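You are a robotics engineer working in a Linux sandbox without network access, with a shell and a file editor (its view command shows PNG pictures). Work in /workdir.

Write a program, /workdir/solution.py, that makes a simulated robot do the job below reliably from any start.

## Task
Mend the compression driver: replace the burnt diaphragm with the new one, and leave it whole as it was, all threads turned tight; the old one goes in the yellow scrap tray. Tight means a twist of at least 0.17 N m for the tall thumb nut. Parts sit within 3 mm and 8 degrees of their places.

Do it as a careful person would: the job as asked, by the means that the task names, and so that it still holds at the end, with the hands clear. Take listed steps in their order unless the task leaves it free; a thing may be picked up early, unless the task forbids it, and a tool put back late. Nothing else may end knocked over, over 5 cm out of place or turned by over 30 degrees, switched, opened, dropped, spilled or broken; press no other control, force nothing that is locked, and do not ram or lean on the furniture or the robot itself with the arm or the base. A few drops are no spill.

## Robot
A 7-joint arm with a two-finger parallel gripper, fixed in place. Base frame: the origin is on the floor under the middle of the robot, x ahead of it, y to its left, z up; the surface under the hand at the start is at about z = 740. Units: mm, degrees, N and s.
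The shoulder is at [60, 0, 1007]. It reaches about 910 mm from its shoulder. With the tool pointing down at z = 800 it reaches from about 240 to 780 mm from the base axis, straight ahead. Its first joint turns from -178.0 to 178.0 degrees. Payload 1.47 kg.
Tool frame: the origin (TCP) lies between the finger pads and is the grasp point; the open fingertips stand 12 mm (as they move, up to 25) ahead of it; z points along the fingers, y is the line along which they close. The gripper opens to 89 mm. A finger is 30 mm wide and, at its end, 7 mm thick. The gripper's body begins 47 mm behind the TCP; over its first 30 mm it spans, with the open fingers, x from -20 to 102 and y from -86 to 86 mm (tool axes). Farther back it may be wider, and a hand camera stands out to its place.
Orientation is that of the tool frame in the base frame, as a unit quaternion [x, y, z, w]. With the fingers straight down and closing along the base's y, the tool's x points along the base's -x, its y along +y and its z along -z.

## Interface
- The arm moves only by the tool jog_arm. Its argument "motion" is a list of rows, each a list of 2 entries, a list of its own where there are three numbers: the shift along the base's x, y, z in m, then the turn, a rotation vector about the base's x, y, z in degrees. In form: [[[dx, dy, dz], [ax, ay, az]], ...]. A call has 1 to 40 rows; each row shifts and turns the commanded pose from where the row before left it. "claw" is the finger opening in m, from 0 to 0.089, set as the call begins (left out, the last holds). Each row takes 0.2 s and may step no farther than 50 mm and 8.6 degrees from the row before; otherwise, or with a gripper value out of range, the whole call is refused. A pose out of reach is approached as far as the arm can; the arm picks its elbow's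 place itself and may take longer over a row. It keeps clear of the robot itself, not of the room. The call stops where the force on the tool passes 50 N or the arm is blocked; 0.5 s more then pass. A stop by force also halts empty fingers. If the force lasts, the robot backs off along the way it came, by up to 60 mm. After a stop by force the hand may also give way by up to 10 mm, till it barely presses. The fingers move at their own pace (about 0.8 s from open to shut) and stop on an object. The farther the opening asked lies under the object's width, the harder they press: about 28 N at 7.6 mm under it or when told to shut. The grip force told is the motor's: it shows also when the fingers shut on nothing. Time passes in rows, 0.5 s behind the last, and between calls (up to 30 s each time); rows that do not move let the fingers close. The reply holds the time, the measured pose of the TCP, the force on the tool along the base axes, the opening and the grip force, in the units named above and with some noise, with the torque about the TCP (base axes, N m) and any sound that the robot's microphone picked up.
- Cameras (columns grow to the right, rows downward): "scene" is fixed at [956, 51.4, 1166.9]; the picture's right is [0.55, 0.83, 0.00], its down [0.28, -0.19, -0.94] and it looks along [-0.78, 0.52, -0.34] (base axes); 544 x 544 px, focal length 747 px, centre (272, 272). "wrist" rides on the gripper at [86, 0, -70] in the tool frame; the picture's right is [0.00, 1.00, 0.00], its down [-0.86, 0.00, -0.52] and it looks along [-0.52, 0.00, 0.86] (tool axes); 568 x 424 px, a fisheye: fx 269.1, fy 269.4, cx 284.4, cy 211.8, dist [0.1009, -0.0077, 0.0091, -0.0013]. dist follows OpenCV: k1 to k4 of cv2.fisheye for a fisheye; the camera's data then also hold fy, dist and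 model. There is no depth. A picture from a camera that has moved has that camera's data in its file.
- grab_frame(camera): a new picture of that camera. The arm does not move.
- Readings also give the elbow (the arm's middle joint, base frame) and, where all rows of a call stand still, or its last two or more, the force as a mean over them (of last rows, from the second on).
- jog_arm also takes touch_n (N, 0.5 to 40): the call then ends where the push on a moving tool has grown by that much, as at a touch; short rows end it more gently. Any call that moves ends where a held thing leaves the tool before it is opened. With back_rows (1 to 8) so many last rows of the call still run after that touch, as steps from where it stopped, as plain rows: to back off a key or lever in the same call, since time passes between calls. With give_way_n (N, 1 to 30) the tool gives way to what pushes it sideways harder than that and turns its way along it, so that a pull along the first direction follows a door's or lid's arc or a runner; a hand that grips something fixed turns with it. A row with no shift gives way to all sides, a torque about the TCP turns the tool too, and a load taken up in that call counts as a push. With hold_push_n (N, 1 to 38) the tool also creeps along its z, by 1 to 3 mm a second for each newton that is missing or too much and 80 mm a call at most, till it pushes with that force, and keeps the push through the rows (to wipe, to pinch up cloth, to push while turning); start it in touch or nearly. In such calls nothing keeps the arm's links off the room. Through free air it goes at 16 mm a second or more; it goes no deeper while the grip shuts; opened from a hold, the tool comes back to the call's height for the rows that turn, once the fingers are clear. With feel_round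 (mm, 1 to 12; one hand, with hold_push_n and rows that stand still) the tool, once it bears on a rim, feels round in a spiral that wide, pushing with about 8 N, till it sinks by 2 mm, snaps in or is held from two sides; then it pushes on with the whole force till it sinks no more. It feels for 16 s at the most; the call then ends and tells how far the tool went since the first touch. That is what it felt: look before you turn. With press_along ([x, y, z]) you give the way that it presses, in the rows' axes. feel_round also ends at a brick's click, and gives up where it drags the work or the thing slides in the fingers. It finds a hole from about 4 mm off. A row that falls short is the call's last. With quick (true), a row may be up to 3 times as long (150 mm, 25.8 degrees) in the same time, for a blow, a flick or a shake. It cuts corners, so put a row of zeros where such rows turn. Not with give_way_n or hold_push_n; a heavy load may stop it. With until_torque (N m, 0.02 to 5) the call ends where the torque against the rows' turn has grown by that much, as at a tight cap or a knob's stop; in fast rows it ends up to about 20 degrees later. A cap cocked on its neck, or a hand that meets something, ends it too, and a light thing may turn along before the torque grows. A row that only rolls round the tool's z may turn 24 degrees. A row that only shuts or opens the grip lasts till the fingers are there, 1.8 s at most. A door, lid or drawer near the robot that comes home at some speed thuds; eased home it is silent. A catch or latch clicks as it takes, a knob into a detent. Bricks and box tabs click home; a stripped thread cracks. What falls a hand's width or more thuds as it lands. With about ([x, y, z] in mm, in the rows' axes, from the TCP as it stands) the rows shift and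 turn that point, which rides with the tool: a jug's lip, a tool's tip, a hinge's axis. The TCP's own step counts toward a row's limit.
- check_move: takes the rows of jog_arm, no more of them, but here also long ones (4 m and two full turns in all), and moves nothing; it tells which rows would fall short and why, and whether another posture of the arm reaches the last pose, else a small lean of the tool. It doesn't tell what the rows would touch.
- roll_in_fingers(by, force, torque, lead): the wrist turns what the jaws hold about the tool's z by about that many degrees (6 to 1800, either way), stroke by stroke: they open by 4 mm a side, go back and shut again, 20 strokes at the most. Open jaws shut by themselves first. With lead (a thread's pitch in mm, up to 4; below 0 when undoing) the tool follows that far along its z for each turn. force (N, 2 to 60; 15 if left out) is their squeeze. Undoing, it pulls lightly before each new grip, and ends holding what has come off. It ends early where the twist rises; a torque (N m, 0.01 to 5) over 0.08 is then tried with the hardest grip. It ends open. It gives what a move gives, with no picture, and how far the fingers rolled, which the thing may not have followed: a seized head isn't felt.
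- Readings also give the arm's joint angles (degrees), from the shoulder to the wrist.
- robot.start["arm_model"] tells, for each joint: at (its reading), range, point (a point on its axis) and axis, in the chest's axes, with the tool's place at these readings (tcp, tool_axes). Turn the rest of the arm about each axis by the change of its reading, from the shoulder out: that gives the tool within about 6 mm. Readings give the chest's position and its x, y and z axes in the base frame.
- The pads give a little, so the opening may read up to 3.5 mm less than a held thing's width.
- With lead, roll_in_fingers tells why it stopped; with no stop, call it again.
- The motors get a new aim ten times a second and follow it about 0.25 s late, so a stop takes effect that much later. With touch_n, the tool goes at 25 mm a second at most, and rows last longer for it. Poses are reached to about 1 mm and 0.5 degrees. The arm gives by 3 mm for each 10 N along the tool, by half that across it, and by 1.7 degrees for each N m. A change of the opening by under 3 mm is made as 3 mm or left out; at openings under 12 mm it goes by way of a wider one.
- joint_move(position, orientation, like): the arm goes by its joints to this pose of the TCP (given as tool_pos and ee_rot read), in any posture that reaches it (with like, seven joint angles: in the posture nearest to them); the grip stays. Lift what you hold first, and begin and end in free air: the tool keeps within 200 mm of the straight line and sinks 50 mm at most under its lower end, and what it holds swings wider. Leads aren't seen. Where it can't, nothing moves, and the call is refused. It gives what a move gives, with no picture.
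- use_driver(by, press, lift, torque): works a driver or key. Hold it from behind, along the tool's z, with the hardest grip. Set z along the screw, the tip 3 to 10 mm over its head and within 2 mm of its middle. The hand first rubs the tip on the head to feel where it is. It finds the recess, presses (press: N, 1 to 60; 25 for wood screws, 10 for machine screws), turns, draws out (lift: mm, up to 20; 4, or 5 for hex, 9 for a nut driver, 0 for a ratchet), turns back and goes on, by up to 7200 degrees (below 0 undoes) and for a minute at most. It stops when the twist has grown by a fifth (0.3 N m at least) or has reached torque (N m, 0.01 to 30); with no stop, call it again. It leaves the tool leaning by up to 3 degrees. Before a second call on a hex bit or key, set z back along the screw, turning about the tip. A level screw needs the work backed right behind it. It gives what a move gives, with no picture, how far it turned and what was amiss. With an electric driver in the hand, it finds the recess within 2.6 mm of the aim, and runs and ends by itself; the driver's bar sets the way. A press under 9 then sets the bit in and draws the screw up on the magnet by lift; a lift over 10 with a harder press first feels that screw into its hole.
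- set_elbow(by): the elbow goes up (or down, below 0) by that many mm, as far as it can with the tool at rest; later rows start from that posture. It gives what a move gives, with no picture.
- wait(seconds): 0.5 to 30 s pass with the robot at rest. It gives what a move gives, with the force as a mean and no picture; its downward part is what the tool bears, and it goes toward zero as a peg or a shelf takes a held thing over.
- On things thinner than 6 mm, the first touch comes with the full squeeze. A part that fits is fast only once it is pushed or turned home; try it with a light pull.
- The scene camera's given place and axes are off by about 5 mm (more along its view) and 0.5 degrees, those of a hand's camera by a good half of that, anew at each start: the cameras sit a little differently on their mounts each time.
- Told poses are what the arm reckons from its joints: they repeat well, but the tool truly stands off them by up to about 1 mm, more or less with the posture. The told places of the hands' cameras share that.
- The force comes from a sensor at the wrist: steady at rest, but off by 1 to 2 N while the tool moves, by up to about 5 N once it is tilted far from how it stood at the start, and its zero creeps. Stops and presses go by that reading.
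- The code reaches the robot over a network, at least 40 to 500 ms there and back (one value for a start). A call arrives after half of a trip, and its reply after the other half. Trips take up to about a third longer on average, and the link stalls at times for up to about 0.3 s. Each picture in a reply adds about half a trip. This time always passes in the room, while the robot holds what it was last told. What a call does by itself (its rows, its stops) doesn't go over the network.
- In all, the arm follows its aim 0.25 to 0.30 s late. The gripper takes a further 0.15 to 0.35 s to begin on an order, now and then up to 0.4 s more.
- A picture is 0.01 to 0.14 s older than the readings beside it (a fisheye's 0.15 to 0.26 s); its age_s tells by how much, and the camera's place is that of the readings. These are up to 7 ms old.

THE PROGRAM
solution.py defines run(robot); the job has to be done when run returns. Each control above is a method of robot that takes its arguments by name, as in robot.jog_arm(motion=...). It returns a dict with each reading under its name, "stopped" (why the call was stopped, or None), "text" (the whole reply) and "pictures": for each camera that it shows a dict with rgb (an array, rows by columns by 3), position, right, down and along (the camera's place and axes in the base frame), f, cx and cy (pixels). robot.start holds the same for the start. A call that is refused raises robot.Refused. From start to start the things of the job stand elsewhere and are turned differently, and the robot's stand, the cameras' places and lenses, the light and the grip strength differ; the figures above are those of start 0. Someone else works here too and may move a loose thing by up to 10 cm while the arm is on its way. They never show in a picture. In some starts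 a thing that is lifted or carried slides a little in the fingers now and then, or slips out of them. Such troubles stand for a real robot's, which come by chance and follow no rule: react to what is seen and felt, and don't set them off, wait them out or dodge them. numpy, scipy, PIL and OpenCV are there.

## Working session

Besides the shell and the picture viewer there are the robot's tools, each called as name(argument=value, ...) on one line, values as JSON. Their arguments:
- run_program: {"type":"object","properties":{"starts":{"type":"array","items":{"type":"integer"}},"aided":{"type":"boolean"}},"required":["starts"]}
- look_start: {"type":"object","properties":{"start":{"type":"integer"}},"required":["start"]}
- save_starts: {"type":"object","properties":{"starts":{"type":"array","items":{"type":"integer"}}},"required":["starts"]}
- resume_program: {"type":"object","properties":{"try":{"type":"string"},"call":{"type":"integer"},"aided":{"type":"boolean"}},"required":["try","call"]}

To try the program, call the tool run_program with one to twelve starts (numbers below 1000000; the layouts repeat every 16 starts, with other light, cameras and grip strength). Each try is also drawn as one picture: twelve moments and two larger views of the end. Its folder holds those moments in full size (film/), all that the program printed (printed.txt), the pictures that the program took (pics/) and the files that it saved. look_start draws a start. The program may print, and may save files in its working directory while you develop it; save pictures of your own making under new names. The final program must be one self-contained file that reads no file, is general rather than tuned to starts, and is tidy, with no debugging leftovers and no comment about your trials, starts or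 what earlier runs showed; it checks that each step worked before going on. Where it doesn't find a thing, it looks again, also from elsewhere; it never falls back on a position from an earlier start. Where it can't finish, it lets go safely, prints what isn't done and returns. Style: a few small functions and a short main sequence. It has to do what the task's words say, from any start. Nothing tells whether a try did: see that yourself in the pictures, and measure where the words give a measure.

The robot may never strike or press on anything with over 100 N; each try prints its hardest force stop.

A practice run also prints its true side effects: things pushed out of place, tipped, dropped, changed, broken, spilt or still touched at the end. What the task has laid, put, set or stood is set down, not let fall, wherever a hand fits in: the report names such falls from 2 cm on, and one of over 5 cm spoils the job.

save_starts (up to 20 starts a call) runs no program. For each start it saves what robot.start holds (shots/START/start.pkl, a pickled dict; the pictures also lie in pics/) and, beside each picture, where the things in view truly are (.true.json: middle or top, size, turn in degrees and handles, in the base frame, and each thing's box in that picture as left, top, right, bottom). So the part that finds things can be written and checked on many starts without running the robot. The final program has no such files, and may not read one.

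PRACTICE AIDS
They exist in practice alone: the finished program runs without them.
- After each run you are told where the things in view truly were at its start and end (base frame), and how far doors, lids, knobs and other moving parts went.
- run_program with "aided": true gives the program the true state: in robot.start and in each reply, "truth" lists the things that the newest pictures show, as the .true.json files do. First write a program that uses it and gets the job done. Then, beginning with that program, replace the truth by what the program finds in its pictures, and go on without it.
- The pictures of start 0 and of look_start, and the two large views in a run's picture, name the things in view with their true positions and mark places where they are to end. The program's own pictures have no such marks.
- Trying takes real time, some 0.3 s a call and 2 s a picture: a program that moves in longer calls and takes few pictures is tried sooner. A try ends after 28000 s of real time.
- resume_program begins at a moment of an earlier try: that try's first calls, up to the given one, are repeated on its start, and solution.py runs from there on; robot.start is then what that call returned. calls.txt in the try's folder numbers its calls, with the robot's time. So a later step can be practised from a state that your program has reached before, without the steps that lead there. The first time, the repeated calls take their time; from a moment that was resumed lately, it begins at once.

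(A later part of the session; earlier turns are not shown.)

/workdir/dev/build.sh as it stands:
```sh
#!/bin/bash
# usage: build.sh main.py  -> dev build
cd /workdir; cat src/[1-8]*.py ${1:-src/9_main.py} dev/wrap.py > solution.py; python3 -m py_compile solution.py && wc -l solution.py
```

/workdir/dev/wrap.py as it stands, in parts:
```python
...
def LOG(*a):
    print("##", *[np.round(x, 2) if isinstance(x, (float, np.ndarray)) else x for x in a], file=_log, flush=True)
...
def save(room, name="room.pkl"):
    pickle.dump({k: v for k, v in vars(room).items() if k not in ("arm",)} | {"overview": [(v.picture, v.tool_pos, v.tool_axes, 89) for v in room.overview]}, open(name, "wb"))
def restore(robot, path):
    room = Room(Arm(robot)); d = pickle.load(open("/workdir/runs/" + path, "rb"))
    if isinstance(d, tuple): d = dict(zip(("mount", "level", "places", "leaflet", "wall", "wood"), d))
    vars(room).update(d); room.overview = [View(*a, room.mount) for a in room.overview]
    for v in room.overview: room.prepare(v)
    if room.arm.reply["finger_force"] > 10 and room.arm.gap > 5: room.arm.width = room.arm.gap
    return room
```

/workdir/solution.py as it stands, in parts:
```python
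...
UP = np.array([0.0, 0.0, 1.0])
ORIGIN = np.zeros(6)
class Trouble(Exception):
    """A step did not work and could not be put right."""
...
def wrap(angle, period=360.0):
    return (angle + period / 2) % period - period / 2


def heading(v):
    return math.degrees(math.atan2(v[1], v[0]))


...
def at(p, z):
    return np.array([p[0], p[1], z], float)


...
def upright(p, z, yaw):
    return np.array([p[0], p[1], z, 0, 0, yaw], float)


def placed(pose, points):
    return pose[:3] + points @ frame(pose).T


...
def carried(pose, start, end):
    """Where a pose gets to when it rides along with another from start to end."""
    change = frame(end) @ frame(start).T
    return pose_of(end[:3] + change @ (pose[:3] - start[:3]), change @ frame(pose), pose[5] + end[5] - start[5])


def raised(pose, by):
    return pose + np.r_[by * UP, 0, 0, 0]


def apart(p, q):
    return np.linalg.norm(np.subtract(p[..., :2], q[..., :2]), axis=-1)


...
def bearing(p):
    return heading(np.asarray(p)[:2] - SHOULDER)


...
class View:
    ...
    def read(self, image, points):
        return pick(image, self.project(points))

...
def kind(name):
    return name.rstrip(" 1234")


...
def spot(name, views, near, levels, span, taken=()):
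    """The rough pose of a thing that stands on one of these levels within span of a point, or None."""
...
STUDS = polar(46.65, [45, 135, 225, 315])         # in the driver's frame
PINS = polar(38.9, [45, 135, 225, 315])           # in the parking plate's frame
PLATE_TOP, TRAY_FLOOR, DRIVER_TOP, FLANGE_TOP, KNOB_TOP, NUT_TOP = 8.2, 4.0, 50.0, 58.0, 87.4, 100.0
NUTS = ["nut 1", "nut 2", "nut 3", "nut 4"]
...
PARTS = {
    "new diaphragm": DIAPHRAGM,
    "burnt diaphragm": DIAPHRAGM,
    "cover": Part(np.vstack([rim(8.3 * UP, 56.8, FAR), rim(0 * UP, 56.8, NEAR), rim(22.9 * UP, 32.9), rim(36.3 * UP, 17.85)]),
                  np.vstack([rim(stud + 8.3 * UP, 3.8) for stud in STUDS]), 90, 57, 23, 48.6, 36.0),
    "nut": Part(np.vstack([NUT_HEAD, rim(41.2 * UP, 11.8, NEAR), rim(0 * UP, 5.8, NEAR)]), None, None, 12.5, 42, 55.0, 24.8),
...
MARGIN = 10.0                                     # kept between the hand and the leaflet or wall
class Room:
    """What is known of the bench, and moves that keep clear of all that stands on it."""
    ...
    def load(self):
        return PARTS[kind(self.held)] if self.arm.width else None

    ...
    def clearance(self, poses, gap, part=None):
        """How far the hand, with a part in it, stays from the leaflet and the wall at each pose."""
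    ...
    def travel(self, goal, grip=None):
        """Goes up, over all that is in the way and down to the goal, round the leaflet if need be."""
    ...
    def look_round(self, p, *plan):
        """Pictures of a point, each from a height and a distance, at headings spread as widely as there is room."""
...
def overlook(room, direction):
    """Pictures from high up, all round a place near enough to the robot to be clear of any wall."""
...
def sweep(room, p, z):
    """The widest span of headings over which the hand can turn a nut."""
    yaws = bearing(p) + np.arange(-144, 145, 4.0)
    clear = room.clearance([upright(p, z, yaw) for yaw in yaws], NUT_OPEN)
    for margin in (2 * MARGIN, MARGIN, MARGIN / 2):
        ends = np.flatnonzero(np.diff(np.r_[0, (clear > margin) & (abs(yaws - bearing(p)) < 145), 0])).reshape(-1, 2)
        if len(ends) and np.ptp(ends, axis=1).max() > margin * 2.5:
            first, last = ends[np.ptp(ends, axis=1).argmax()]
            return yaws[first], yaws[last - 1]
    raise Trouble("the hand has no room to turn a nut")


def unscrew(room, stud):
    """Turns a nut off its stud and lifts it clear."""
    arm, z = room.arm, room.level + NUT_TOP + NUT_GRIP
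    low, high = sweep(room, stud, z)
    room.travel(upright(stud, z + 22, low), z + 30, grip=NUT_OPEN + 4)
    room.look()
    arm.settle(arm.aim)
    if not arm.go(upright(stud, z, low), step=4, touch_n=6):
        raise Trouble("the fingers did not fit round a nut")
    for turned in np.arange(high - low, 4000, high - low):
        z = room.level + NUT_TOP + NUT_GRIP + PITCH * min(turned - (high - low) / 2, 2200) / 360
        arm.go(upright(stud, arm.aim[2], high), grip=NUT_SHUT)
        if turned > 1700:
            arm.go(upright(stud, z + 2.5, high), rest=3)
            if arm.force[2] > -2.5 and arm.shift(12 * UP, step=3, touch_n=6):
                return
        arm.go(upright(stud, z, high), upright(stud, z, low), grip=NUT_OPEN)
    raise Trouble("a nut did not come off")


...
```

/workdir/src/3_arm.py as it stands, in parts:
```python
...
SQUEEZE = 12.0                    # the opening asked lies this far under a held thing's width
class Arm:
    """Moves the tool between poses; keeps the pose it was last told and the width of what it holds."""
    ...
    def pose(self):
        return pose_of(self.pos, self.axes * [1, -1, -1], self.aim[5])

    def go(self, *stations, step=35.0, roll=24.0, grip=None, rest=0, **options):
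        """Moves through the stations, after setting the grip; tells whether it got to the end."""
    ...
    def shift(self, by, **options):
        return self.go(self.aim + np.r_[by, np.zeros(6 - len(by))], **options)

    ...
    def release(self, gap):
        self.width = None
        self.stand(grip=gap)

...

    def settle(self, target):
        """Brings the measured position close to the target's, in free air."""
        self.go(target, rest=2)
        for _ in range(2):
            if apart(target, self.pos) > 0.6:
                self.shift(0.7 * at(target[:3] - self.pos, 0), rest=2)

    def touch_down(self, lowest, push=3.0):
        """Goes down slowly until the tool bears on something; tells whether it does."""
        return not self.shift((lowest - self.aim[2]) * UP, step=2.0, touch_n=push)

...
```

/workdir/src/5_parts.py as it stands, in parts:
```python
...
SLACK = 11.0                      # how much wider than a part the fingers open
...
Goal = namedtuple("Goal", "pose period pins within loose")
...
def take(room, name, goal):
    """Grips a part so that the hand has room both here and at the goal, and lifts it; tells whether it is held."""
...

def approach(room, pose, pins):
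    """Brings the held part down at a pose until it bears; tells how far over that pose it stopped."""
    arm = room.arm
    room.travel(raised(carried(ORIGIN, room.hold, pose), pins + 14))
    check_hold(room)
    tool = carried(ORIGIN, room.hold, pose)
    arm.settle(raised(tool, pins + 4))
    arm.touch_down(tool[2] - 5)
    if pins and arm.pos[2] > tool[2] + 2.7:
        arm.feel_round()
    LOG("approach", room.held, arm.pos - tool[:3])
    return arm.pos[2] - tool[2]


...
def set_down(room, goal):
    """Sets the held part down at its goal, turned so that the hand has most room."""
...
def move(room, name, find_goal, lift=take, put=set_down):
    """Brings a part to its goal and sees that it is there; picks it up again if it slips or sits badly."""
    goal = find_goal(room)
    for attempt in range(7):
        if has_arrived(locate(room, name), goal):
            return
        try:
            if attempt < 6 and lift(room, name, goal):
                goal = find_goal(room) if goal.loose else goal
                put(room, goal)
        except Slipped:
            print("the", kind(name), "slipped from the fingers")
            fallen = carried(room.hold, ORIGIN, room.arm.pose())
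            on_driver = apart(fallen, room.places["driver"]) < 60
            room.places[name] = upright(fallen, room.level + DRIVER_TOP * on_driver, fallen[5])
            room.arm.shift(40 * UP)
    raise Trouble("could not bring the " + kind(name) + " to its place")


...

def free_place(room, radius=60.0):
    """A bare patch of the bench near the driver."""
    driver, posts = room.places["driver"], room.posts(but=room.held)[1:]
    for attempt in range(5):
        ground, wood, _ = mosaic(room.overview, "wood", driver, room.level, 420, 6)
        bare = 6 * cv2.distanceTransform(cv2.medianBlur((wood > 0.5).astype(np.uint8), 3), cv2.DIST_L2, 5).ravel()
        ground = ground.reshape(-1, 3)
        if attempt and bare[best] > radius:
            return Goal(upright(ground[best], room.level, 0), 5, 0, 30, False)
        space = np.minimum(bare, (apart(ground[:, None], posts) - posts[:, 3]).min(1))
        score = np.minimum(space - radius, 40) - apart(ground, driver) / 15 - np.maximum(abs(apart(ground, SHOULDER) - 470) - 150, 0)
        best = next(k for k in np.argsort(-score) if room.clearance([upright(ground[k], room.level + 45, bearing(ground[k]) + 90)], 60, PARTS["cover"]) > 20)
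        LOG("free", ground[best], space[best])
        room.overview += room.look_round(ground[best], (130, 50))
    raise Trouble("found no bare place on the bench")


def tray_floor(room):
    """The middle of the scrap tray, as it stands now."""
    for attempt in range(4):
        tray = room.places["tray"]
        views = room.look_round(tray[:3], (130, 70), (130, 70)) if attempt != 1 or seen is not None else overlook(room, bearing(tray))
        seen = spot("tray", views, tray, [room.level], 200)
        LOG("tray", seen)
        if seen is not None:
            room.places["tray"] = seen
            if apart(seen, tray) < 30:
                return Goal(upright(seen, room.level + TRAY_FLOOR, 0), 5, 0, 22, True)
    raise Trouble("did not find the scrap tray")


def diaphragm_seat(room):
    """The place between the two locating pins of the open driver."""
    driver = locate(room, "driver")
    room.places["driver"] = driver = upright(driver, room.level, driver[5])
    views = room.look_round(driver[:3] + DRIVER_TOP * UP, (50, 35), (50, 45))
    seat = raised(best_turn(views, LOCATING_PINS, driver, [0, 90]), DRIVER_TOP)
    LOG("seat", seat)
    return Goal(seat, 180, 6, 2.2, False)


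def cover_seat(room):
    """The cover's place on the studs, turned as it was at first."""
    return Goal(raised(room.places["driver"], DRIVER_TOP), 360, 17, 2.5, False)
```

View /workdir/start0/pics/000_scene.png

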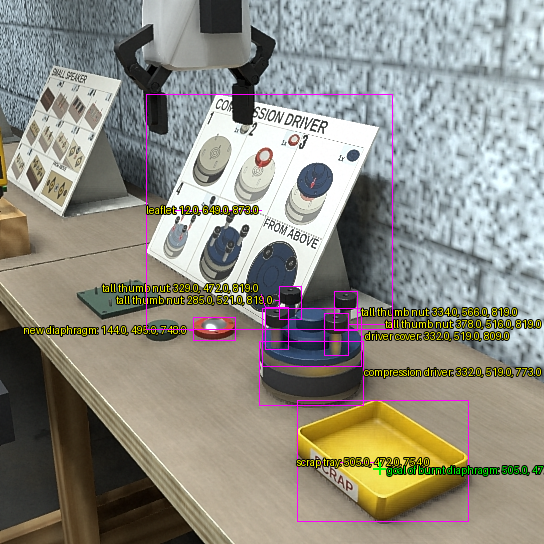

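```bash
cd /workdir && cut -c1-230 runs/016_start10/log.txt | head -130
```

```text
## -84.83 43.17 853.6
1 905.0 jog_ [0.8, -0.1, -7.1] -4  -> [415.1, 594.4, 867.5] 43.4 F [0.4, -0.62, 0.11] M [0.07, 0.04, 0.0] g 24.8 27.0 j 25.4 24.1  
2 907.1 jog_ [0.0, 0.0, -17.0] 0 {'touch_n': 3.0} -> [415.4, 594.6, 857.4] 43.4 F [0.3, -0.4, 1.2] M [0.11, 0.01, 0.0] g 24.8 27.3 j 25.2 24.2 stopped in row 7: the force on the tool changed by as much as was aske 
## time_s: 907.1
tool_pos: [415.4, 594.6, 857.4]
ee_rot: [0.929, 0.37, -0.002, -0.002]
ft_force: [0.3, -0.4, 1.2]
moment: [0.11, 0.01, 0.0]
finger_gap: 24.8
finger_force: 27.3
joint angles: [46.7, 56.2, 25.2, 53.8, -21.3, 73.9, 24.2]
elbow: [229.0, 211.8, 1129.9]
joints allow a turn about the tool's z of: [160.0, -210.0]
chest position: [0.1, -0.0, 1006.9]
chest axes: [[1.0, 0.0, 0.0], [0.0, 1.0, 0.0], [0.0, 0.0, 1.0]]
stopped in row 7: the force on the tool changed by as much as was asked; the commanded pose now lies on the row's line, as far along as the tool got
3 908.3 jog_ [0.0, 0.0, 0.0] 0  -> [415.4, 594.6, 857.4] 43.3 F [0.36, -0.55, 0.85] M [0.09, 0.04, -0.01] g 24.8 27.0 j 25.3 24.3  
## rest [415.4 594.6 857.4] [ 0.36 -0.55  0.85]
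4 909.7 jog_ [0.0, 0.0, 4.0] 0  -> [414.8, 594.3, 861.6] 43.4 F [0.79, 0.6, -1.03] M [0.09, 0.07, 0.0] g 24.8 27.9 j 25.3 24.1  
## pull 0 4.2 [ 0.79  0.6  -1.03]
5 911.2 jog_ [0.0, 0.0, -7.0] 0  -> [415.3, 594.8, 857.7] 43.4 F [-0.08, -1.19, 3.22] M [0.07, 0.07, 0.01] g 24.8 27.7 j 25.2 24.2  
## push 117.1 [-0.08 -1.19  3.22]
6 912.6 jog_ [0.0, 0.0, 0.0] -40  -> [415.2, 594.7, 857.5] 3.3 F [-0.96, -1.66, 4.49] M [-0.06, 0.12, 0.03] g 24.8 27.5 j 18.3 62.1  
7 914.0 jog_ [0.0, 0.0, 7.1] 0  -> [415.2, 594.7, 857.6] 3.4 F [0.9, 1.34, -6.27] M [0.12, -0.05, 0.04] g 24.8 26.9 j 18.3 62.0  
## pull 1 0.1 [ 0.9   1.34 -6.27]
8 915.5 jog_ [0.0, 0.0, -7.0] 0  -> [415.2, 594.7, 857.6] 3.3 F [-1.43, -2.97, -1.55] M [-0.07, 0.12, 0.01] g 24.8 26.9 j 18.2 62.0  
## push 117.0 [-1.43 -2.97 -1.55]
9 916.9 jog_ [0.0, 0.0, 0.0] -40  -> [415.2, 594.8, 857.4] -36.6 F [-1.96, -4.61, 0.57] M [-0.07, 0.14, 0.02] g 24.8 27.7 j 11.1 99.6  
10 918.5 jog_ [0.0, 0.0, 6.9] 0  -> [415.1, 594.6, 857.4] -36.6 F [1.23, 1.85, -8.93] M [0.17, -0.01, -0.01] g 24.8 27.8 j 11.1 99.6  
## pull 2 0.0 [ 1.23  1.85 -8.93]
11 919.9 jog_ [0.0, 0.0, -7.0] 0  -> [415.2, 594.7, 857.4] -36.6 F [-1.44, -3.31, -0.78] M [0.01, 0.11, 0.01] g 24.8 26.8 j 11.1 99.6  
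## push 116.8 [-1.44 -3.31 -0.78]
12 921.4 jog_ [0.0, 0.0, 0.0] -40  -> [415.2, 594.7, 857.3] -76.5 F [-1.28, -3.59, -0.87] M [0.0, 0.1, 0.02] g 24.8 27.3 j 3.9 137.0  
13 922.9 jog_ [0.0, 0.0, 6.9] 0  -> [415.2, 594.7, 857.3] -76.5 F [0.35, -0.6, -8.9] M [0.13, 0.03, 0.0] g 24.8 27.1 j 3.9 137.1  
## pull 3 0.0 [ 0.35 -0.6  -8.9 ]
14 924.3 jog_ [0.0, 0.0, -7.0] 0  -> [415.2, 594.8, 857.3] -76.6 F [-1.76, -4.05, -2.42] M [-0.05, 0.14, -0.02] g 24.8 27.7 j 3.9 137.1  
## push 116.7 [-1.76 -4.05 -2.42]
15 927.7 jog_ [0.0, 0.0, 3.0] 120 {'claw': 0.034} -> [415.2, 594.3, 857.3] 43.2 F [0.3, -0.2, 0.6] M [0.04, 0.06, 0.0] g 34.1 0.1 j 22.3 23.5  
16 931.1 jog_ [0.0, 0.0, 0.0] -128 {'until_torque': 0.1, 'claw': 0.017} -> [415.1, 594.9, 857.2] -85.1 F [2.38, 3.13, 0.54] M [0.21, 0.02, 0.01] g 24.8 21.8 j -0.3 144.2  
## stroke 0 True [415.1 594.9 116.6] [2.38 3.13 0.54] 0.01 -84.83 None
17 934.3 jog_ [0.4, 0.5, -0.3] 128 {'claw': 0.034} -> [415.4, 595.1, 857.7] 43.3 F [0.3, -0.2, 0.4] M [0.04, 0.07, 0.01] g 34.1 0.1 j 22.2 23.4  
18 937.7 jog_ [0.0, 0.0, 0.0] -128 {'until_torque': 0.1, 'claw': 0.017} -> [415.2, 594.4, 857.2] -84.9 F [0.42, -0.19, 0.29] M [0.05, 0.05, -0.03] g 24.8 22.2 j -0.2 144.0  
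## stroke 1 True [415.2 594.4 116.6] [ 0.42 -0.19  0.29] -0.03 -84.83 None
19 940.7 jog_ [0.1, -0.0, -0.3] 128 {'claw': 0.034} -> [416.3, 594.3, 856.6] 43.2 F [0.3, -0.5, 0.4] M [0.07, 0.07, 0.0] g 34.1 0.0 j 22.1 23.5  
20 944.8 jog_ [0.0, 0.0, 0.0] -128 {'until_torque': 0.1, 'claw': 0.017} -> [415.2, 594.4, 856.3] -84.6 F [0.32, -0.39, 0.45] M [0.03, 0.08, 0.0] g 24.4 22.3 j 2.6 144.8  
## stroke 2 True [415.2 594.4 115.7] [ 0.32 -0.39  0.45] 0.0 -84.83 None
21 947.8 jog_ [0.0, -0.1, -0.3] 128 {'claw': 0.034} -> [415.9, 594.8, 857.8] 43.1 F [0.6, -0.4, 0.5] M [0.07, 0.11, -0.01] g 33.5 0.0 j 22.4 23.5  
22 951.9 jog_ [0.0, 0.0, 0.0] -128 {'until_torque': 0.1, 'claw': 0.017} -> [415.1, 594.6, 857.3] -84.7 F [0.32, -0.51, 0.68] M [0.05, 0.06, -0.02] g 24.4 21.2 j 0.0 143.8  
## stroke 3 True [415.1 594.6 116.7] [ 0.32 -0.51  0.68] -0.02 -84.83 None
23 954.9 jog_ [0.0, -0.1, -0.3] 128 {'claw': 0.034} -> [415.4, 594.5, 855.8] 43.2 F [0.2, -0.7, 0.3] M [0.1, 0.06, 0.01] g 33.5 0.1 j 22.4 23.5  
24 959.1 jog_ [0.0, 0.0, 0.0] -128 {'until_torque': 0.1, 'claw': 0.017} -> [415.1, 594.4, 855.7] -84.8 F [0.5, -0.18, 0.37] M [0.1, 0.09, -0.02] g 24.8 22.1 j 0.1 144.0  
## stroke 4 True [415.1 594.4 115.1] [ 0.5  -0.18  0.37] -0.02 -84.83 None
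25 963.0 jog_ [0.1, -0.0, -0.3] 128 {'claw': 0.034} -> [415.5, 594.8, 855.9] 43.1 F [0.5, -0.5, 0.6] M [0.08, 0.08, 0.0] g 34.1 0.0 j 22.4 23.7  
26 967.0 jog_ [0.0, 0.0, 0.0] -128 {'until_torque': 0.1, 'claw': 0.017} -> [415.2, 594.2, 855.3] -84.7 F [0.08, -0.39, 0.61] M [0.07, 0.07, -0.02] g 24.8 21.9 j 0.2 143.9  
## stroke 5 True [415.2 594.2 114.7] [ 0.08 -0.39  0.61] -0.02 -84.83 None
27 970.1 jog_ [0.0, -0.1, -0.3] 128 {'claw': 0.034} -> [415.9, 594.5, 856.6] 43.3 F [0.5, -0.6, 0.3] M [0.09, 0.09, -0.01] g 34.1 0.1 j 22.7 23.6  
28 974.1 jog_ [0.0, 0.0, 0.0] -128 {'until_torque': 0.1, 'claw': 0.017} -> [415.1, 594.4, 856.5] -85.1 F [-0.02, -0.19, 0.67] M [0.03, 0.06, -0.02] g 24.4 22.0 j 0.3 144.2  
## stroke 6 True [415.1 594.4 115.9] [-0.02 -0.19  0.67] -0.02 -84.83 None
29 977.2 jog_ [-0.0, -0.0, -0.3] 128 {'claw': 0.034} -> [415.8, 594.5, 854.8] 43.3 F [0.4, -0.7, 0.4] M [0.1, 0.07, 0.0] g 33.5 0.0 j 22.8 23.5  
30 981.4 jog_ [0.0, 0.0, 0.0] -128 {'until_torque': 0.1, 'claw': 0.017} -> [415.1, 594.3, 854.8] -84.9 F [0.11, -0.34, 0.55] M [0.06, 0.05, -0.02] g 24.4 22.2 j 0.3 144.2  
## stroke 7 True [415.1 594.3 114.2] [ 0.11 -0.34  0.55] -0.02 -84.83 None
31 985.1 jog_ [0.0, -0.1, -0.3] 128 {'claw': 0.034} -> [415.5, 594.3, 855.1] 43.3 F [0.1, -0.4, 0.5] M [0.06, 0.03, 0.0] g 33.5 0.0 j 22.5 23.7  
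32 988.5 jog_ [0.0, 0.0, 0.0] -128 {'until_torque': 0.1, 'claw': 0.017} -> [414.8, 594.7, 854.7] -84.8 F [0.23, -0.23, 0.5] M [0.14, 0.06, -0.02] g 24.8 21.7 j 0.2 144.0  
## stroke 8 True [414.8 594.7 114.1] [ 0.23 -0.23  0.5 ] -0.02 -84.83 None
33 991.5 jog_ [0.0, -0.0, -0.3] 128 {'claw': 0.034} -> [415.1, 594.8, 854.7] 43.5 F [0.0, -0.2, 0.4] M [0.04, 0.02, 0.0] g 34.1 0.0 j 22.6 23.3  
34 994.9 jog_ [0.0, 0.0, 0.0] -128 {'until_torque': 0.1, 'claw': 0.017} -> [414.8, 594.8, 854.4] -84.8 F [-0.29, -0.01, 0.43] M [0.03, 0.04, -0.03] g 24.8 21.8 j 2.9 145.0  
## stroke 9 True [414.8 594.8 113.8] [-0.29 -0.01  0.43] -0.03 -84.83 None
35 998.0 jog_ [-0.0, -0.0, -0.3] 128 {'claw': 0.034} -> [416.1, 594.3, 855.2] 43.5 F [0.3, -0.6, 1.1] M [0.08, 0.05, 0.0] g 34.1 0.1 j 22.6 23.3  
36 1001.4 jog_ [0.0, 0.0, 0.0] -128 {'until_torque': 0.1, 'claw': 0.017} -> [415.0, 594.5, 854.2] -84.9 F [-0.39, -1.22, 0.59] M [0.1, 0.02, -0.02] g 24.1 19.5 j 2.6 145.0  
## stroke 10 True [415.  594.5 113.6] [-0.39 -1.22  0.59] -0.02 -84.83 None
37 1004.4 jog_ [-0.1, -0.2, -0.3] 128 {'claw': 0.034} -> [416.1, 594.1, 854.7] 43.2 F [0.3, -0.4, 0.6] M [0.07, 0.05, 0.0] g 33.5 0.0 j 22.4 23.5  
38 1007.9 jog_ [0.0, 0.0, 0.0] -128 {'until_torque': 0.1, 'claw': 0.017} -> [415.0, 594.6, 854.1] -84.8 F [0.23, -0.65, 0.66] M [0.09, 0.06, -0.02] g 24.8 22.2 j 2.9 145.0  
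## stroke 11 True [415.  594.6 113.5] [ 0.23 -0.65  0.66] -0.02 -84.83 None
39 1010.9 jog_ [0.0, -0.1, -0.3] 128 {'claw': 0.034} -> [415.8, 594.2, 854.5] 43.3 F [0.1, -0.3, 1.1] M [0.06, 0.02, 0.01] g 34.1 0.1 j 22.6 23.5  
40 1014.7 jog_ [0.0, 0.0, 0.0] -128 {'until_torque': 0.1, 'claw': 0.017} -> [415.0, 594.9, 853.8] -84.9 F [0.71, 2.48, 0.79] M [0.19, 0.05, 0.02] g 24.8 22.0 j 2.8 145.1  
## stroke 12 True [415.  594.9 113.2] [0.71 2.48 0.79] 0.02 -84.83 None
41 1017.8 jog_ [0.1, 0.4, -0.3] 128 {'claw': 0.034} -> [416.0, 594.4, 853.5] 43.4 F [0.6, -0.4, 0.6] M [0.06, 0.1, -0.01] g 34.1 0.1 j 22.6 23.4  
42 1022.2 jog_ [0.0, 0.0, 0.0] -128 {'until_torque': 0.1, 'claw': 0.017} -> [415.1, 594.2, 853.1] -84.8 F [0.04, -0.53, 0.7] M [0.08, 0.02, -0.01] g 24.8 21.7 j 2.8 145.1  
## stroke 13 True [415.1 594.2 112.5] [ 0.04 -0.53  0.7 ] -0.01 -84.83 None
43 1025.4 jog_ [0.0, -0.1, -0.3] 128 {'claw': 0.034} -> [415.6, 595.0, 855.0] 43.1 F [0.1, -0.7, 0.6] M [0.11, 0.01, 0.0] g 33.5 0.1 j 22.6 23.7  
44 1029.5 jog_ [0.0, 0.0, 0.0] -128 {'until_torque': 0.1, 'claw': 0.017} -> [415.3, 594.4, 854.1] -84.9 F [0.17, -0.85, 1.02] M [0.01, 0.08, -0.02] g 24.4 21.9 j 3.2 145.1  
## stroke 14 True [415.3 594.4 113.5] [ 0.17 -0.85  1.02] -0.02 -84.83 None
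45 1032.5 jog_ [0.0, -0.1, -0.3] 128 {'claw': 0.034} -> [415.6, 593.9, 853.4] 43.4 F [0.0, -0.6, 0.9] M [0.08, 0.01, 0.0] g 33.5 0.0 j 22.8 23.6  
46 1035.7 jog_ [0.0, 0.0, 0.0] -128 {'until_torque': 0.1, 'claw': 0.017} -> [415.3, 594.6, 852.7] -84.7 F [-1.75, -0.89, 0.85] M [0.1, 0.06, -0.09] g 24.8 22.1 j 2.8 144.9 stopped in row 11: the torque grew by the amount asked; th
## stroke 15 False [415.3 594.6 112.1] [-1.75 -0.89  0.85] -0.09 -84.73 stopped in row 11: the torque grew by the amount asked; the commanded pose is now the measured one
## time_s: 1035.7
tool_pos: [415.3, 594.6, 852.7]
ee_rot: [0.739, -0.674, -0.001, -0.002]
ft_force: [-1.0, -0.8, 0.6]
mean force: [-1.75, -0.89, 0.85]
moment: [0.1, 0.06, -0.09]
finger_gap: 24.8
finger_force: 22.1
joint angles: [57.7, 53.5, 2.8, 55.8, -2.3, 70.4, 144.9]
elbow: [199.9, 226.9, 1139.0]
joints allow a turn about the tool's z of: [40.0, -340.0]
chest position: [0.1, -0.0, 1006.9]
chest axes: [[1.0, 0.0, 0.0], [0.0, 1.0, 0.0], [0.0, 0.0, 1.0]]
stopped in row 11: the torque grew by the amount asked; the commanded pose is now the measured one
47 1037.1 jog_ [0.0, 0.0, 0.0] 0  -> [415.3, 594.6, 852.7] -84.4 F [-0.16, -0.39, 0.68] M [0.08, 0.07, -0.02] g 24.8 22.1 j 2.8 144.5  
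## -0.02 [415.3  594.6  852.7    0.33  -0.15 -84.41]
48 1042.3 jog_ [-0.3, -0.1, -0.3] 128 {'claw': 0.034} -> [415.5, 594.7, 852.9] 43.8 F [0.4, -0.4, 0.7] M [0.07, 0.07, 0.0] g 34.1 0.0 j 22.5 23.0  
49 1044.6 jog_ [0.0, 0.0, 0.0] 0 {'claw': 0.017} -> [415.5, 594.7, 853.0] 43.7 F [0.37, -0.58, 0.79] M [0.1, 0.08, 0.0] g 24.8 22.0 j 22.5 23.1  
50 1046.0 jog_ [0.0, 0.0, 0.0] -3  -> [415.5, 594.7, 853.0] 40.9 F [0.39, -0.39, 0.88] M [0.04, 0.01, 0.05] g 24.8 22.1 j 22.0 25.8  
## tight 40.86 0.05
51 1047.5 jog_ [0.0, 0.0, 0.0] -3  -> [415.5, 594.7, 853.0] 37.6 F [0.56, -0.56, 0.7] M [0.09, 0.06, 0.06] g 24.8 22.0 j 21.4 28.8  
## tight 37.56 0.06
52 1048.9 jog_ [0.0, 0.0, 0.0] -3  -> [415.5, 594.7, 853.0] 34.9 F [0.56, -0.6, 0.73] M [0.14, 0.1, 0.07] g 24.8 22.0 j 21.0 31.4  
## tight 34.91 0.07
53 1050.3 jog_ [0.0, 0.0, 0.0] -3  -> [415.5, 594.7, 853.0] 31.9 F [0.56, -0.58, 0.61] M [0.09, 0.08, 0.07] g 24.8 22.3 j 20.5 34.2  
## tight 31.91 0.07
54 1051.8 jog_ [0.0, 0.0, 0.0] -3  -> [415.5, 594.7, 853.0] 28.8 F [0.63, -0.63, 0.67] M [0.11, 0.08, 0.09] g 24.8 22.3 j 19.9 37.1  
## tight 28.82 0.09
55 1053.2 jog_ [0.0, 0.0, 0.0] -3  -> [415.5, 594.7, 853.0] 25.9 F [0.38, -0.44, 0.7] M [0.03, 0.05, 0.1] g 24.8 22.1 j 19.4 39.9  
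## tight 25.88 0.1
56 1054.6 jog_ [0.0, 0.0, 0.0] -3  -> [415.5, 594.6, 852.9] 22.8 F [0.17, -0.35, 0.72] M [0.08, 0.02, 0.11] g 24.8 21.9 j 18.9 42.7  
## tight 22.84 0.11
57 1056.1 jog_ [0.0, 0.0, 0.0] -3  -> [415.6, 594.6, 852.9] 19.7 F [0.36, -0.58, 0.74] M [0.05, 0.01, 0.08] g 24.8 21.7 j 18.4 45.7  
## tight 19.7 0.08
58 1057.5 jog_ [0.0, 0.0, 0.0] -3  -> [415.6, 594.6, 852.9] 16.8 F [0.51, -0.67, 0.69] M [0.1, 0.08, 0.06] g 24.8 20.8 j 17.8 48.5  
## tight 16.8 0.06
59 1059.0 jog_ [0.0, 0.0, 0.0] -3  -> [415.6, 594.6, 852.9] 13.8 F [0.55, -0.48, 0.74] M [0.12, 0.1, 0.04] g 24.4 20.8 j 17.3 51.3  
## tight 13.78 0.04
60 1060.5 jog_ [0.0, 0.0, 0.0] -3  -> [415.6, 594.6, 852.9] 10.7 F [0.4, -0.45, 0.68] M [0.01, 0.07, 0.09] g 24.1 20.1 j 16.8 54.3  
## tight 10.67 0.09
61 1061.9 jog_ [0.0, 0.0, 0.0] -3  -> [415.6, 594.6, 852.9] 7.8 F [0.56, -0.72, 0.8] M [0.1, 0.1, 0.1] g 24.1 20.4 j 16.3 57.0  
## tight 7.8 0.1
62 1063.9 jog_ [0.0, 0.0, 0.0] 0 {'claw': 0.034} -> [415.5, 594.6, 852.9] 7.8 F [0.4, -0.54, 0.77] M [0.06, 0.06, 0.01] g 33.5 0.1 j 16.3 57.0  
63 1064.8 jog_ [0.0, 0.0, 25.0] 0  -> [415.1, 594.7, 875.7] 7.8 F [0.6, -0.8, 0.3] M [0.12, 0.11, 0.01] g 33.5 0.1 j 16.3 56.7  
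64 1065.8 jog_ [0.0, 0.0, 0.0] 0  -> [415.1, 594.7, 878.0] 7.8 F [0.24, -0.6, 0.71] M [0.07, 0.08, 0.01] g 33.5 0.1 j 16.3 56.7  
```

```bash
cd /workdir && grep "##" runs/017_start10/log.txt | cut -c1-200 | head -60; echo; grep "##" runs/018_start10/log.txt | cut -c1-200 | head -60
```

```text
## [(38, 0.11, 24.1), (32, 0.19, 24.4), (26, 0.16, 24.4), (20, 0.19, 24.8), (14, 0.14, 24.8), (8, 0.11, 24.8), (2, 0.03, 24.8), (-4, 0.15, 24.1), (-10, 0.18, 24.4), (-16, 0.15, 24.8), (-22, 0.14, 24.8
## [(38, 0.13, 24.8), (32, 0.09, 24.8), (26, 0.05, 24.4), (20, 0.22, 24.4), (14, 0.12, 24.8), (8, 0.13, 24.8), (2, 0.13, 24.8), (-4, -0.01, 24.4), (-10, 0.23, 24.4), (-16, 0.13, 24.8), (-22, 0.14, 24.
## [(38, 0.16, 24.8), (32, 0.09, 24.8), (26, 0.07, 24.8), (20, 0.15, 24.1), (14, 0.19, 24.4), (8, 0.2, 24.8), (2, 0.12, 24.8), (-4, 0.1, 24.8), (-10, 0.14, 24.4), (-16, 0.2, 24.4), (-22, 0.12, 24.8), 

## start [23.0]
## claw10 slow ut.15 False 40 -0.14 27.6 [24.0]
## claw10 slow ut.2 False 40 -0.16 27.9 [24.0]
## claw10 slow ut.25 False 36 -0.2 27.5 [21.0]
## claw10 slow ut.3 False 31 -0.15 27.3 [17.0]
## claw0 slow True -83 0.2 28.1 [6.0]
## claw0 fast True -83 0.21 27.8 [4.0]
## claw0 fast True -83 0.23 28.1 [3.0]
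## claw0 fast ut.3 False -16 -0.01 28.7 [3.0]
## : [0.07, 0.05, 0.0] finger_gap: 36.8 finger_force: 0.0 joint ['chest axes: [[1.0, 0.0, 0.0], [0.0, 1.0, 0.0], [0.0, 0.0, 1.0]]', 'fingers rolled: 40.0', 'strokes: 1'] [2.0]
## undo -73 [-0.12, -0.07, -0.2] [3.0]
## undo -61 [-0.3, -0.29, -0.26] [10.0]
## undo -48 [-0.2, -0.19, -0.1] [23.0]
## undo -36 [-0.11, -0.11, -0.08] [34.0]
## undo -24 [-0.07, -0.07, -0.06] [47.0]
## undo -12 [-0.04, -0.03, -0.03] [59.0]
## undo 0 [-0.02, -0.01, -0.02] [71.0]
## undo 12 [-0.03, -0.02, -0.03] [83.0]
## undo 24 [-0.02, 0.01, 0.0] [95.0]
## undo 36 [-0.02, 0.02, -0.02] [107.0]
## do 24 [0.02, 0.01, 0.01] [95.0]
## do 12 [0.02, 0.01, 0.0] [84.0]
## do 0 [0.02, 0.01, 0.01] [72.0]
## do -12 [-0.01, 0.02, 0.02] [60.0]
## do -24 [0.04, 0.04, 0.05] [48.0]
## do -36 [0.09, 0.08, 0.11] [36.0]
## do -48 [0.11, 0.12, 0.15] [26.0]
## do -60 [0.18, 0.2, 0.24] [17.0]
## do -71 [0.29, 0.31, 0.32] [8.0]
## do -84 [0.27, 0.24, 0.2] [7.0]
```

```bash
cd /workdir && cat > src/6_nuts.py <<'EOF'


# ---------------------------------------------------------------- thumb nuts

NUT = PARTS["nut"]
PITCH, THREAD = 0.8, 5.0          # the thread's pitch and length
SNUG, TIGHT, ENOUGH = 0.12, 0.24, 0.2             # twists in N m: seated, aimed at, and still safely tight


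def sweep(room, nut):
    """The widest span of headings over which the hand can turn a nut."""
    yaws = bearing(nut) + np.arange(-144, 145, 4.0)
    clear = room.clearance([upright(nut, nut[2] + NUT.grip, yaw) for yaw in yaws], NUT.width + SLACK)
    for margin, steps in ((2 * MARGIN, 40), (1.4 * MARGIN, 25), (MARGIN, 15), (MARGIN / 2, 10)):
        ends = np.flatnonzero(np.diff(np.r_[0, clear > margin, 0])).reshape(-1, 2)
        if len(ends) and np.ptp(ends, axis=1).max() > steps:
            first, last = ends[np.ptp(ends, axis=1).argmax()]
            return yaws[first], yaws[last - 1]
    raise Trouble("the hand has no room to turn a nut")


def straddle(room, axis, yaw):
    """Lowers the open fingers round the head of a nut on the driver; tells whether they got there."""
    tool = upright(axis, axis[2], yaw)
    room.travel(raised(tool, 20), grip=NUT.width + SLACK)
    if room.arm.go(tool, step=4, touch_n=6):
        return True
    room.arm.go(raised(tool, 20))
    return False


def swing(arm, axis, yaw):
    """Opens the fingers and brings them round a nut's axis to a heading."""
    arm.width = None
    arm.go(upright(axis, axis[2], arm.aim[5]), upright(axis, axis[2], yaw), grip=NUT.width + SLACK - 2)


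def stroke(room, axis, start, end, **options):
    """Turns a nut from one heading to another; tells how far, and where its axis is felt to be."""
    arm, seated = room.arm, room.level + FLANGE_TOP + NUT.grip
    swing(arm, axis, start)
    arm.go(upright(axis, axis[2], end), grip=NUT.width - SQUEEZE, rest=2, **options)
    if arm.gap < NUT.width - 4:
        raise Trouble("the fingers missed a nut")
    turned = arm.aim[5] - start
    height = np.clip(axis[2] + PITCH * turned / 360, seated, seated + THREAD)
    return abs(turned), at(axis[:2] + np.clip(0.15 * arm.force[:2], -0.8, 0.8), height)


def is_on_thread(arm):
    """Pulls lightly at the held nut."""
    start = arm.pos[2]
    for _ in range(6):
        arm.shift(2.5 * UP, rest=2)
        if arm.pos[2] > start + 2 or arm.force[2] < -4:
            break
    return arm.pos[2] < start + 2


def unscrew(room, name, goal):
    """Takes a nut, turning it off its stud if it is on one; tells whether it is held."""
    arm, nut = room.arm, room.places[name]
    if apart(nut, placed(room.places["driver"], STUDS)).min() > 4:
        return take(room, name, goal)
    out = np.clip(nut[2] - room.level - FLANGE_TOP - 1, 0, THREAD)
    (low, high), axis, total = sweep(room, nut), at(nut, room.level + FLANGE_TOP + out + NUT.grip), 360 * out / PITCH
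    if not straddle(room, axis, low):
        return False
    while total < 2 * 360 * THREAD / PITCH:
        turned, axis = stroke(room, axis, low, high)
        total += turned
        if total > 0.8 * 360 * THREAD / PITCH and not is_on_thread(arm):
            LOG("off", name, total, "axis", axis, "seen", nut, "stud", placed(room.places["driver"], STUDS)[NUTS.index(name)])
            arm.width, room.held, room.hold = arm.gap, name, np.r_[-NUT.grip * UP, 0, 0, 0]
            del room.places[name]
            arm.shift(14 * UP, step=3)
            return True
    raise Trouble("a nut did not come off")


def start_thread(room, stud, yaw):
    """Sets the held nut on a stud and turns it under a light push; tells whether the thread took."""
    arm = room.arm
    over = approach(room, upright(stud, stud[2] + THREAD, yaw + room.hold[5]), 4, doubt=2.0)
    nut = raised(carried(room.hold, ORIGIN, arm.aim), -3)
    arm.go(*[carried(ORIGIN, room.hold, nut - [0, 0, 0, 0, 0, angle]) for angle in (0, 30, 60)], rest=2)
    LOG("start", over, arm.pos, arm.force)
    if is_on_thread(arm):
        return True
    arm.shift(10 * UP, step=3)
    return False


def screw_on(room, goal):
    """Starts the held nut on its stud and runs it down until it is snug."""
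    arm, (low, high) = room.arm, sweep(room, goal.pose)
    if not any(start_thread(room, goal.pose, high) for _ in range(5)):
        raise Trouble("a nut did not take its thread")
    room.places[room.held], axis, total, stops = goal.pose, at(goal.pose, goal.pose[2] + THREAD + NUT.grip), 0, 0
    while total < 1.5 * 360 * THREAD / PITCH and stops < 3:
        turned, axis = stroke(room, axis, high, low, until_torque=SNUG)
        total, stops = total + turned, stops + 1 if arm.stopped else 0
        if stops and total > 0.85 * 360 * THREAD / PITCH:
            break
    LOG("on", room.held, total, stops, "axis", axis, "goal", goal.pose)
    arm.release(NUT.width + SLACK)
    arm.shift(26 * UP, step=10)


def tighten(room, name):
    """Turns a snug nut on in small steps until it takes the full twist."""
    arm, nut, twists = room.arm, room.places[name], []
    (low, high), axis = sweep(room, nut), at(nut, room.level + FLANGE_TOP + NUT.grip)
    if not straddle(room, axis, high):
        raise Trouble("the fingers did not get round a nut")
    for _ in range(8):
        swing(arm, axis, high)
        zero = np.mean([arm.rest() for _ in range(3)])
        arm.go(grip=0, rest=2)
        for yaw in np.arange(high - 4, max(low, high - 110), -4.0):
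            arm.go(upright(axis, axis[2], yaw))
            twists.append(arm.twist - zero)
            if sum(twist >= TIGHT for twist in twists) >= 2:
                break
        if sum(twist >= ENOUGH for twist in twists) >= 2:
            break
    LOG("tight", name, zero, np.array(twists))
    arm.release(NUT.width + SLACK)
    arm.shift(26 * UP, step=10)
    if sum(twist >= ENOUGH for twist in twists) < 2:
        raise Trouble("a nut did not get tight")


def parking_pin(room, name):
    """The pin of the plate on which a nut waits."""
    pin = placed(room.places["plate"], PINS[NUTS.index(name)])
    return Goal(upright(pin, room.level + PLATE_TOP, 0), 5, 12, 6, False)


def own_stud(room, name):
    """The place on the cover that a nut came from."""
    stud = placed(room.places["driver"], STUDS[NUTS.index(name)])
    return Goal(upright(stud, room.level + FLANGE_TOP, 0), 5, 4, 3, False)
EOF
cat > src/9_main.py <<'EOF'


# ---------------------------------------------------------------- the job

def withdraw(room):
    """Sets down whatever the hand still holds and lifts the hand clear."""
    arm = room.arm
    try:
        if arm.width:
            set_down(room, free_place(room, room.held))
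    except (Trouble, Slipped):
        pass
    if arm.width:
        arm.width = None
        arm.touch_down(room.level + 15)
    arm.release(max(arm.gap + SLACK, 40))
    arm.go(upright(arm.aim, max(arm.aim[2], room.level + 220), arm.aim[5]), step=20)


def run(robot):
    room = Room(Arm(robot))
    crosswise = [NUTS[k] for k in (0, 2, 1, 3)]
    steps = [("find the things", survey), ("find the driver", calibrate), ("find the plate", find_plate),
             *[("take off " + nut, move, nut, parking_pin, unscrew) for nut in crosswise],
             ("take off the cover", move, "cover", free_place),
             ("scrap the burnt diaphragm", move, "burnt diaphragm", tray_floor),
             ("put in the new diaphragm", move, "new diaphragm", diaphragm_seat),
             ("put the cover back", move, "cover", cover_seat),
             *[("screw on " + nut, move, nut, own_stud, unscrew, screw_on) for nut in crosswise],
             *[("tighten " + nut, tighten, nut) for nut in crosswise]]
    for done, (_, step, *arguments) in enumerate(steps):
        try:
            LOG("=====", _, room.arm.reply["time_s"]); save(room, "room%02d.pkl" % done)
            step(room, *arguments)
        except (Trouble, robot.Refused) as trouble:
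            print(f"stopped: {trouble}; not done:", ", ".join(step[0] for step in steps[done:]))
            break
    else:
        print("the driver is mended")
    withdraw(room)
EOF
python3 - <<'EOF'
import re
p='/workdir/src/5_parts.py'; s=open(p).read()
s=s.replace('def approach(room, pose, pins):','def approach(room, pose, pins, doubt=2.7):').replace('arm.pos[2] > tool[2] + 2.7:','arm.pos[2] > tool[2] + doubt:')
s=s.replace('goal = find_goal(room)\n','goal = find_goal(room, name)\n').replace('goal = find_goal(room) if goal.loose','goal = find_goal(room, name) if goal.loose')
s=s.replace('''def free_place(room, radius=60.0):
    """A bare patch of the bench near the driver."""
    driver, posts = room.places["driver"], room.posts(but=room.held)[1:]
''','''def free_place(room, name):
    """A bare patch of the bench near the driver."""
    driver, posts, radius = room.places["driver"], room.posts(but=name)[1:], PARTS[kind(name)].radius + 5
''')
s=s.replace('''def tray_floor(room):
    """The middle of the scrap tray, as it stands now."""
    for attempt in range(4):
        tray = room.places["tray"]
        views = room.look_round(tray[:3], (130, 70), (130, 70)) if attempt != 1 or seen is not None else overlook(room, bearing(tray))
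        seen = spot("tray", views, tray, [room.level], 200)
        LOG("tray", seen)
        if seen is not None:
            room.places["tray"] = seen
            if apart(seen, tray) < 30:
                return Goal(upright(seen, room.level + TRAY_FLOOR, 0), 5, 0, 22, True)
''','''def tray_floor(room, name):
    """The middle of the scrap tray, as it stands now."""
    for _ in range(4):
        tray = room.places["tray"]
        seen = spot("tray", room.look_round(tray[:3], (130, 70), (130, 70)), tray, [room.level], 150)
        LOG("tray", seen)
        if seen is not None and apart(seen, tray) < 30:
            room.places["tray"] = seen
            return Goal(upright(seen, room.level + TRAY_FLOOR, 0), 5, 0, 22, True)
        if seen is None:
            seen = spot("tray", overlook(room, bearing(tray)), tray, [room.level], 400)
        room.places["tray"] = tray if seen is None else seen
''')
s=s.replace('def diaphragm_seat(room):','def diaphragm_seat(room, name):').replace('def cover_seat(room):','def cover_seat(room, name):')
open(p,'w').write(s)
p='/workdir/src/3_arm.py'; s=open(p).read()
s=s.replace('''    def settle(self, target):''','''    def rest(self):
        """Stands still for a moment; tells the twist on the tool."""
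        self.go()
        return self.twist

    def settle(self, target):''')
open(p,'w').write(s)
p='/workdir/dev/wrap.py'; s=open(p).read()
s=s.replace('''{"overview": [(v.picture, v.tool_pos, v.tool_axes, 89) for v in room.overview]}''','''{"overview": [(v.picture, v.tool_pos, v.tool_axes, 89) for v in room.overview] if name in ("room.pkl", "room03.pkl") else []}''')
s=s.replace('''    vars(room).update(d); room.overview''','''    if not d["overview"] and path[-10:-6] == "room": d["overview"] = pickle.load(open("/workdir/runs/" + path[:-6] + "03.pkl", "rb"))["overview"]
    vars(room).update(d); room.overview''')
open(p,'w').write(s)
EOF
dev/build.sh; python3 -m pyflakes solution.py 2>/dev/null | head; df -h /workdir | tail -1; du -sh runs; nproc
```

```text
1142 solution.py
/dev/vda        252G  2.0G   80G   3% /
550M	runs
2
```

run_program(starts=[0,1,2,3], aided=true)

```text
start 0: the program ran to its end; ended at 1405 s after 582 calls; force stops 0; side effects: none; picture: runs/019_start0/film.png
truly, at the start (base frame, mm): compression driver middle [332.0, 519.0, 773.0], turned -48.0 degrees; new diaphragm middle [144.0, 495.0, 748.0], turned 69.0 degrees; driver cover middle [332.0, 519.0, 809.0], turned -48.0 degrees; tall thumb nut middle [285.0, 521.0, 819.0], turned -48.0 degrees; tall thumb nut middle [329.0, 472.0, 819.0], turned -48.0 degrees; tall thumb nut middle [378.0, 516.0, 819.0], turned -48.0 degrees; tall thumb nut middle [334.0, 566.0, 819.0], turned -48.0 degrees; yellow scrap tray top [505.0, 472.0, 744.0], turned 0.0 degrees; scrap tray middle [505.0, 472.0, 754.0], turned 0.0 degrees; leaflet middle [12.0, 649.0, 873.0], turned 0.0 degrees
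truly, at the end (base frame, mm): compression driver middle [331.0, 518.0, 773.0], turned -48.0 degrees; driver cover middle [331.0, 518.0, 809.0], turned -48.0 degrees; tall thumb nut middle [284.0, 521.0, 819.0], turned 91.0 degrees; tall thumb nut middle [329.0, 472.0, 819.0], turned 91.0 degrees; tall thumb nut middle [86.0, 338.0, 750.0], turned -79.0 degrees; tall thumb nut middle [333.0, 565.0, 819.0], turned -169.0 degrees; burnt diaphragm middle [502.0, 476.0, 752.0], turned 125.0 degrees; yellow scrap tray top [505.0, 472.0, 744.0], turned 0.0 degrees; leaflet middle [12.0, 649.0, 873.0], turned 0.0 degrees; scrap tray middle [505.0, 472.0, 754.0], turned 0.0 degrees
truly, parts that move: way bar (green end pushed in: it drives in; red: o slides from -5 (shut) to 5 (open) mm: 5 at the start, 5 to 5 on the way, 5 at the end; electric cross screwdriver shaft turns from 0 (shut) to 360 (open) degrees: -0 at the start, -0 to -0 on the way, -0 at the end
the nut slipped from the fingers
stopped: did not find the nut 4; not done: screw on nut 4, tighten nut 1, tighten nut 3, tighten nut 2, tighten nut 4

start 1: the program ran to its end; ended at 1608 s after 645 calls; force stops 0; side effects: none; picture: runs/019_start1/film.png
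truly, at the start (base frame, mm): compression driver middle [152.0, 519.0, 773.0], turned 53.0 degrees; new diaphragm middle [-74.0, 483.0, 748.0], turned 60.0 degrees; driver cover middle [152.0, 519.0, 809.0], turned 53.0 degrees; tall thumb nut middle [158.0, 473.0, 819.0], turned 53.0 degrees; tall thumb nut middle [198.0, 526.0, 819.0], turned 53.0 degrees; tall thumb nut middle [145.0, 565.0, 819.0], turned 53.0 degrees; tall thumb nut middle [105.0, 513.0, 819.0], turned 53.0 degrees; yellow scrap tray top [355.0, 572.0, 744.0], turned 0.0 degrees; leaflet middle [-164.0, 737.0, 873.0], turned 2.0 degrees; electric cross screwdriver shaft middle [-517.0, 450.0, 795.0], turned to -0.0 degrees (shut 0.0, open 360.0); woofer screw middle [-495.0, 329.0, 756.0], turned 180.0 degrees
truly, at the end (base frame, mm): compression driver middle [152.0, 519.0, 773.0], turned 53.0 degrees; driver cover middle [152.0, 519.0, 809.0], turned 53.0 degrees; tall thumb nut middle [158.0, 473.0, 819.0], turned 159.0 degrees; tall thumb nut middle [198.0, 525.0, 819.0], turned 167.0 degrees; tall thumb nut middle [145.0, 565.0, 819.0], turned -92.0 degrees; tall thumb nut middle [106.0, 512.0, 819.0], turned -118.0 degrees; burnt diaphragm middle [358.0, 576.0, 752.0], turned -26.0 degrees; yellow scrap tray top [355.0, 572.0, 744.0], turned 0.0 degrees; scrap tray middle [355.0, 572.0, 754.0], turned 0.0 degrees; leaflet middle [-164.0, 737.0, 873.0], turned 2.0 degrees
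truly, parts that move: electric cross screwdriver shaft turns from 0 (shut) to 360 (open) degrees: -0 at the start, -0 to -0 on the way, -0 at the end
the nut slipped from the fingers
the driver is mended

start 2: the program ran to its end; ended at 1727 s after 642 calls; force stops 0; side effects: none; picture: runs/019_start2/film.png
truly, at the start (base frame, mm): compression driver middle [298.0, 506.0, 773.0], turned -17.0 degrees; new diaphragm middle [148.0, 299.0, 748.0], turned 24.0 degrees; driver cover middle [298.0, 506.0, 809.0], turned -17.0 degrees; tall thumb nut middle [257.0, 484.0, 819.0], turned -17.0 degrees; tall thumb nut middle [320.0, 465.0, 819.0], turned -17.0 degrees; tall thumb nut middle [339.0, 528.0, 819.0], turned -17.0 degrees; tall thumb nut middle [276.0, 547.0, 819.0], turned -17.0 degrees; yellow scrap tray top [455.0, 422.0, 744.0], turned 0.0 degrees; leaflet middle [-67.0, 532.0, 873.0], turned -1.0 degrees
truly, at the end (base frame, mm): compression driver middle [298.0, 505.0, 773.0], turned -18.0 degrees; driver cover middle [299.0, 505.0, 809.0], turned -18.0 degrees; tall thumb nut middle [257.0, 484.0, 819.0], turned 152.0 degrees; tall thumb nut middle [319.0, 463.0, 819.0], turned 92.0 degrees; tall thumb nut middle [340.0, 526.0, 819.0], turned -161.0 degrees; tall thumb nut middle [277.0, 546.0, 819.0], turned 90.0 degrees; burnt diaphragm middle [452.0, 425.0, 752.0], turned -145.0 degrees; yellow scrap tray top [455.0, 422.0, 744.0], turned 0.0 degrees; scrap tray middle [455.0, 422.0, 754.0], turned 0.0 degrees; leaflet middle [-67.0, 532.0, 873.0], turned -1.0 degrees
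truly, parts that move: electric cross screwdriver shaft turns from 0 (shut) to 360 (open) degrees: -0 at the start, -0 to -0 on the way, -0 at the end; way bar (green end pushed in: it drives in; red: o slides from -5 (shut) to 5 (open) mm: 5 at the start, 5 to 5 on the way, 5 at the end
the driver is mended

start 3: the program ran to its end; ended at 1208 s after 512 calls; force stops 0; side effects: none; picture: runs/019_start3/film.png
truly, at the start (base frame, mm): compression driver middle [315.0, -311.0, 773.0], turned -82.0 degrees; new diaphragm middle [381.0, 13.0, 754.0], turned -179.0 degrees; driver cover middle [315.0, -311.0, 809.0], turned -82.0 degrees; tall thumb nut middle [278.0, -283.0, 819.0], turned -82.0 degrees; tall thumb nut middle [287.0, -348.0, 819.0], turned -82.0 degrees; tall thumb nut middle [353.0, -339.0, 819.0], turned -82.0 degrees; tall thumb nut middle [343.0, -274.0, 819.0], turned -82.0 degrees; yellow scrap tray top [511.0, -261.0, 744.0], turned 176.0 degrees
truly, at the end (base frame, mm): compression driver middle [315.0, -310.0, 773.0], turned -82.0 degrees; driver cover middle [315.0, -310.0, 809.0], turned -81.0 degrees; tall thumb nut middle [304.0, 102.0, 769.0], turned -2.0 degrees; tall thumb nut middle [304.0, 47.0, 769.0], turned -14.0 degrees; tall thumb nut middle [359.0, 48.0, 769.0], turned -26.0 degrees; tall thumb nut middle [343.0, -273.0, 819.0], turned 162.0 degrees; burnt diaphragm middle [507.0, -264.0, 752.0], turned -55.0 degrees; yellow scrap tray top [511.0, -261.0, 744.0], turned 176.0 degrees; leaflet middle [534.0, 40.0, 873.0], turned -88.0 degrees; scrap tray middle [511.0, -261.0, 754.0], turned 176.0 degrees; electric cross screwdriver middle [249.0, 417.0, 899.0], turned -90.0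 degrees
stopped: could not bring the nut to its place; not done: screw on nut 3, screw on nut 2, screw on nut 4, tighten nut 1, tighten nut 3, tighten nut 2, tighten nut 4
```

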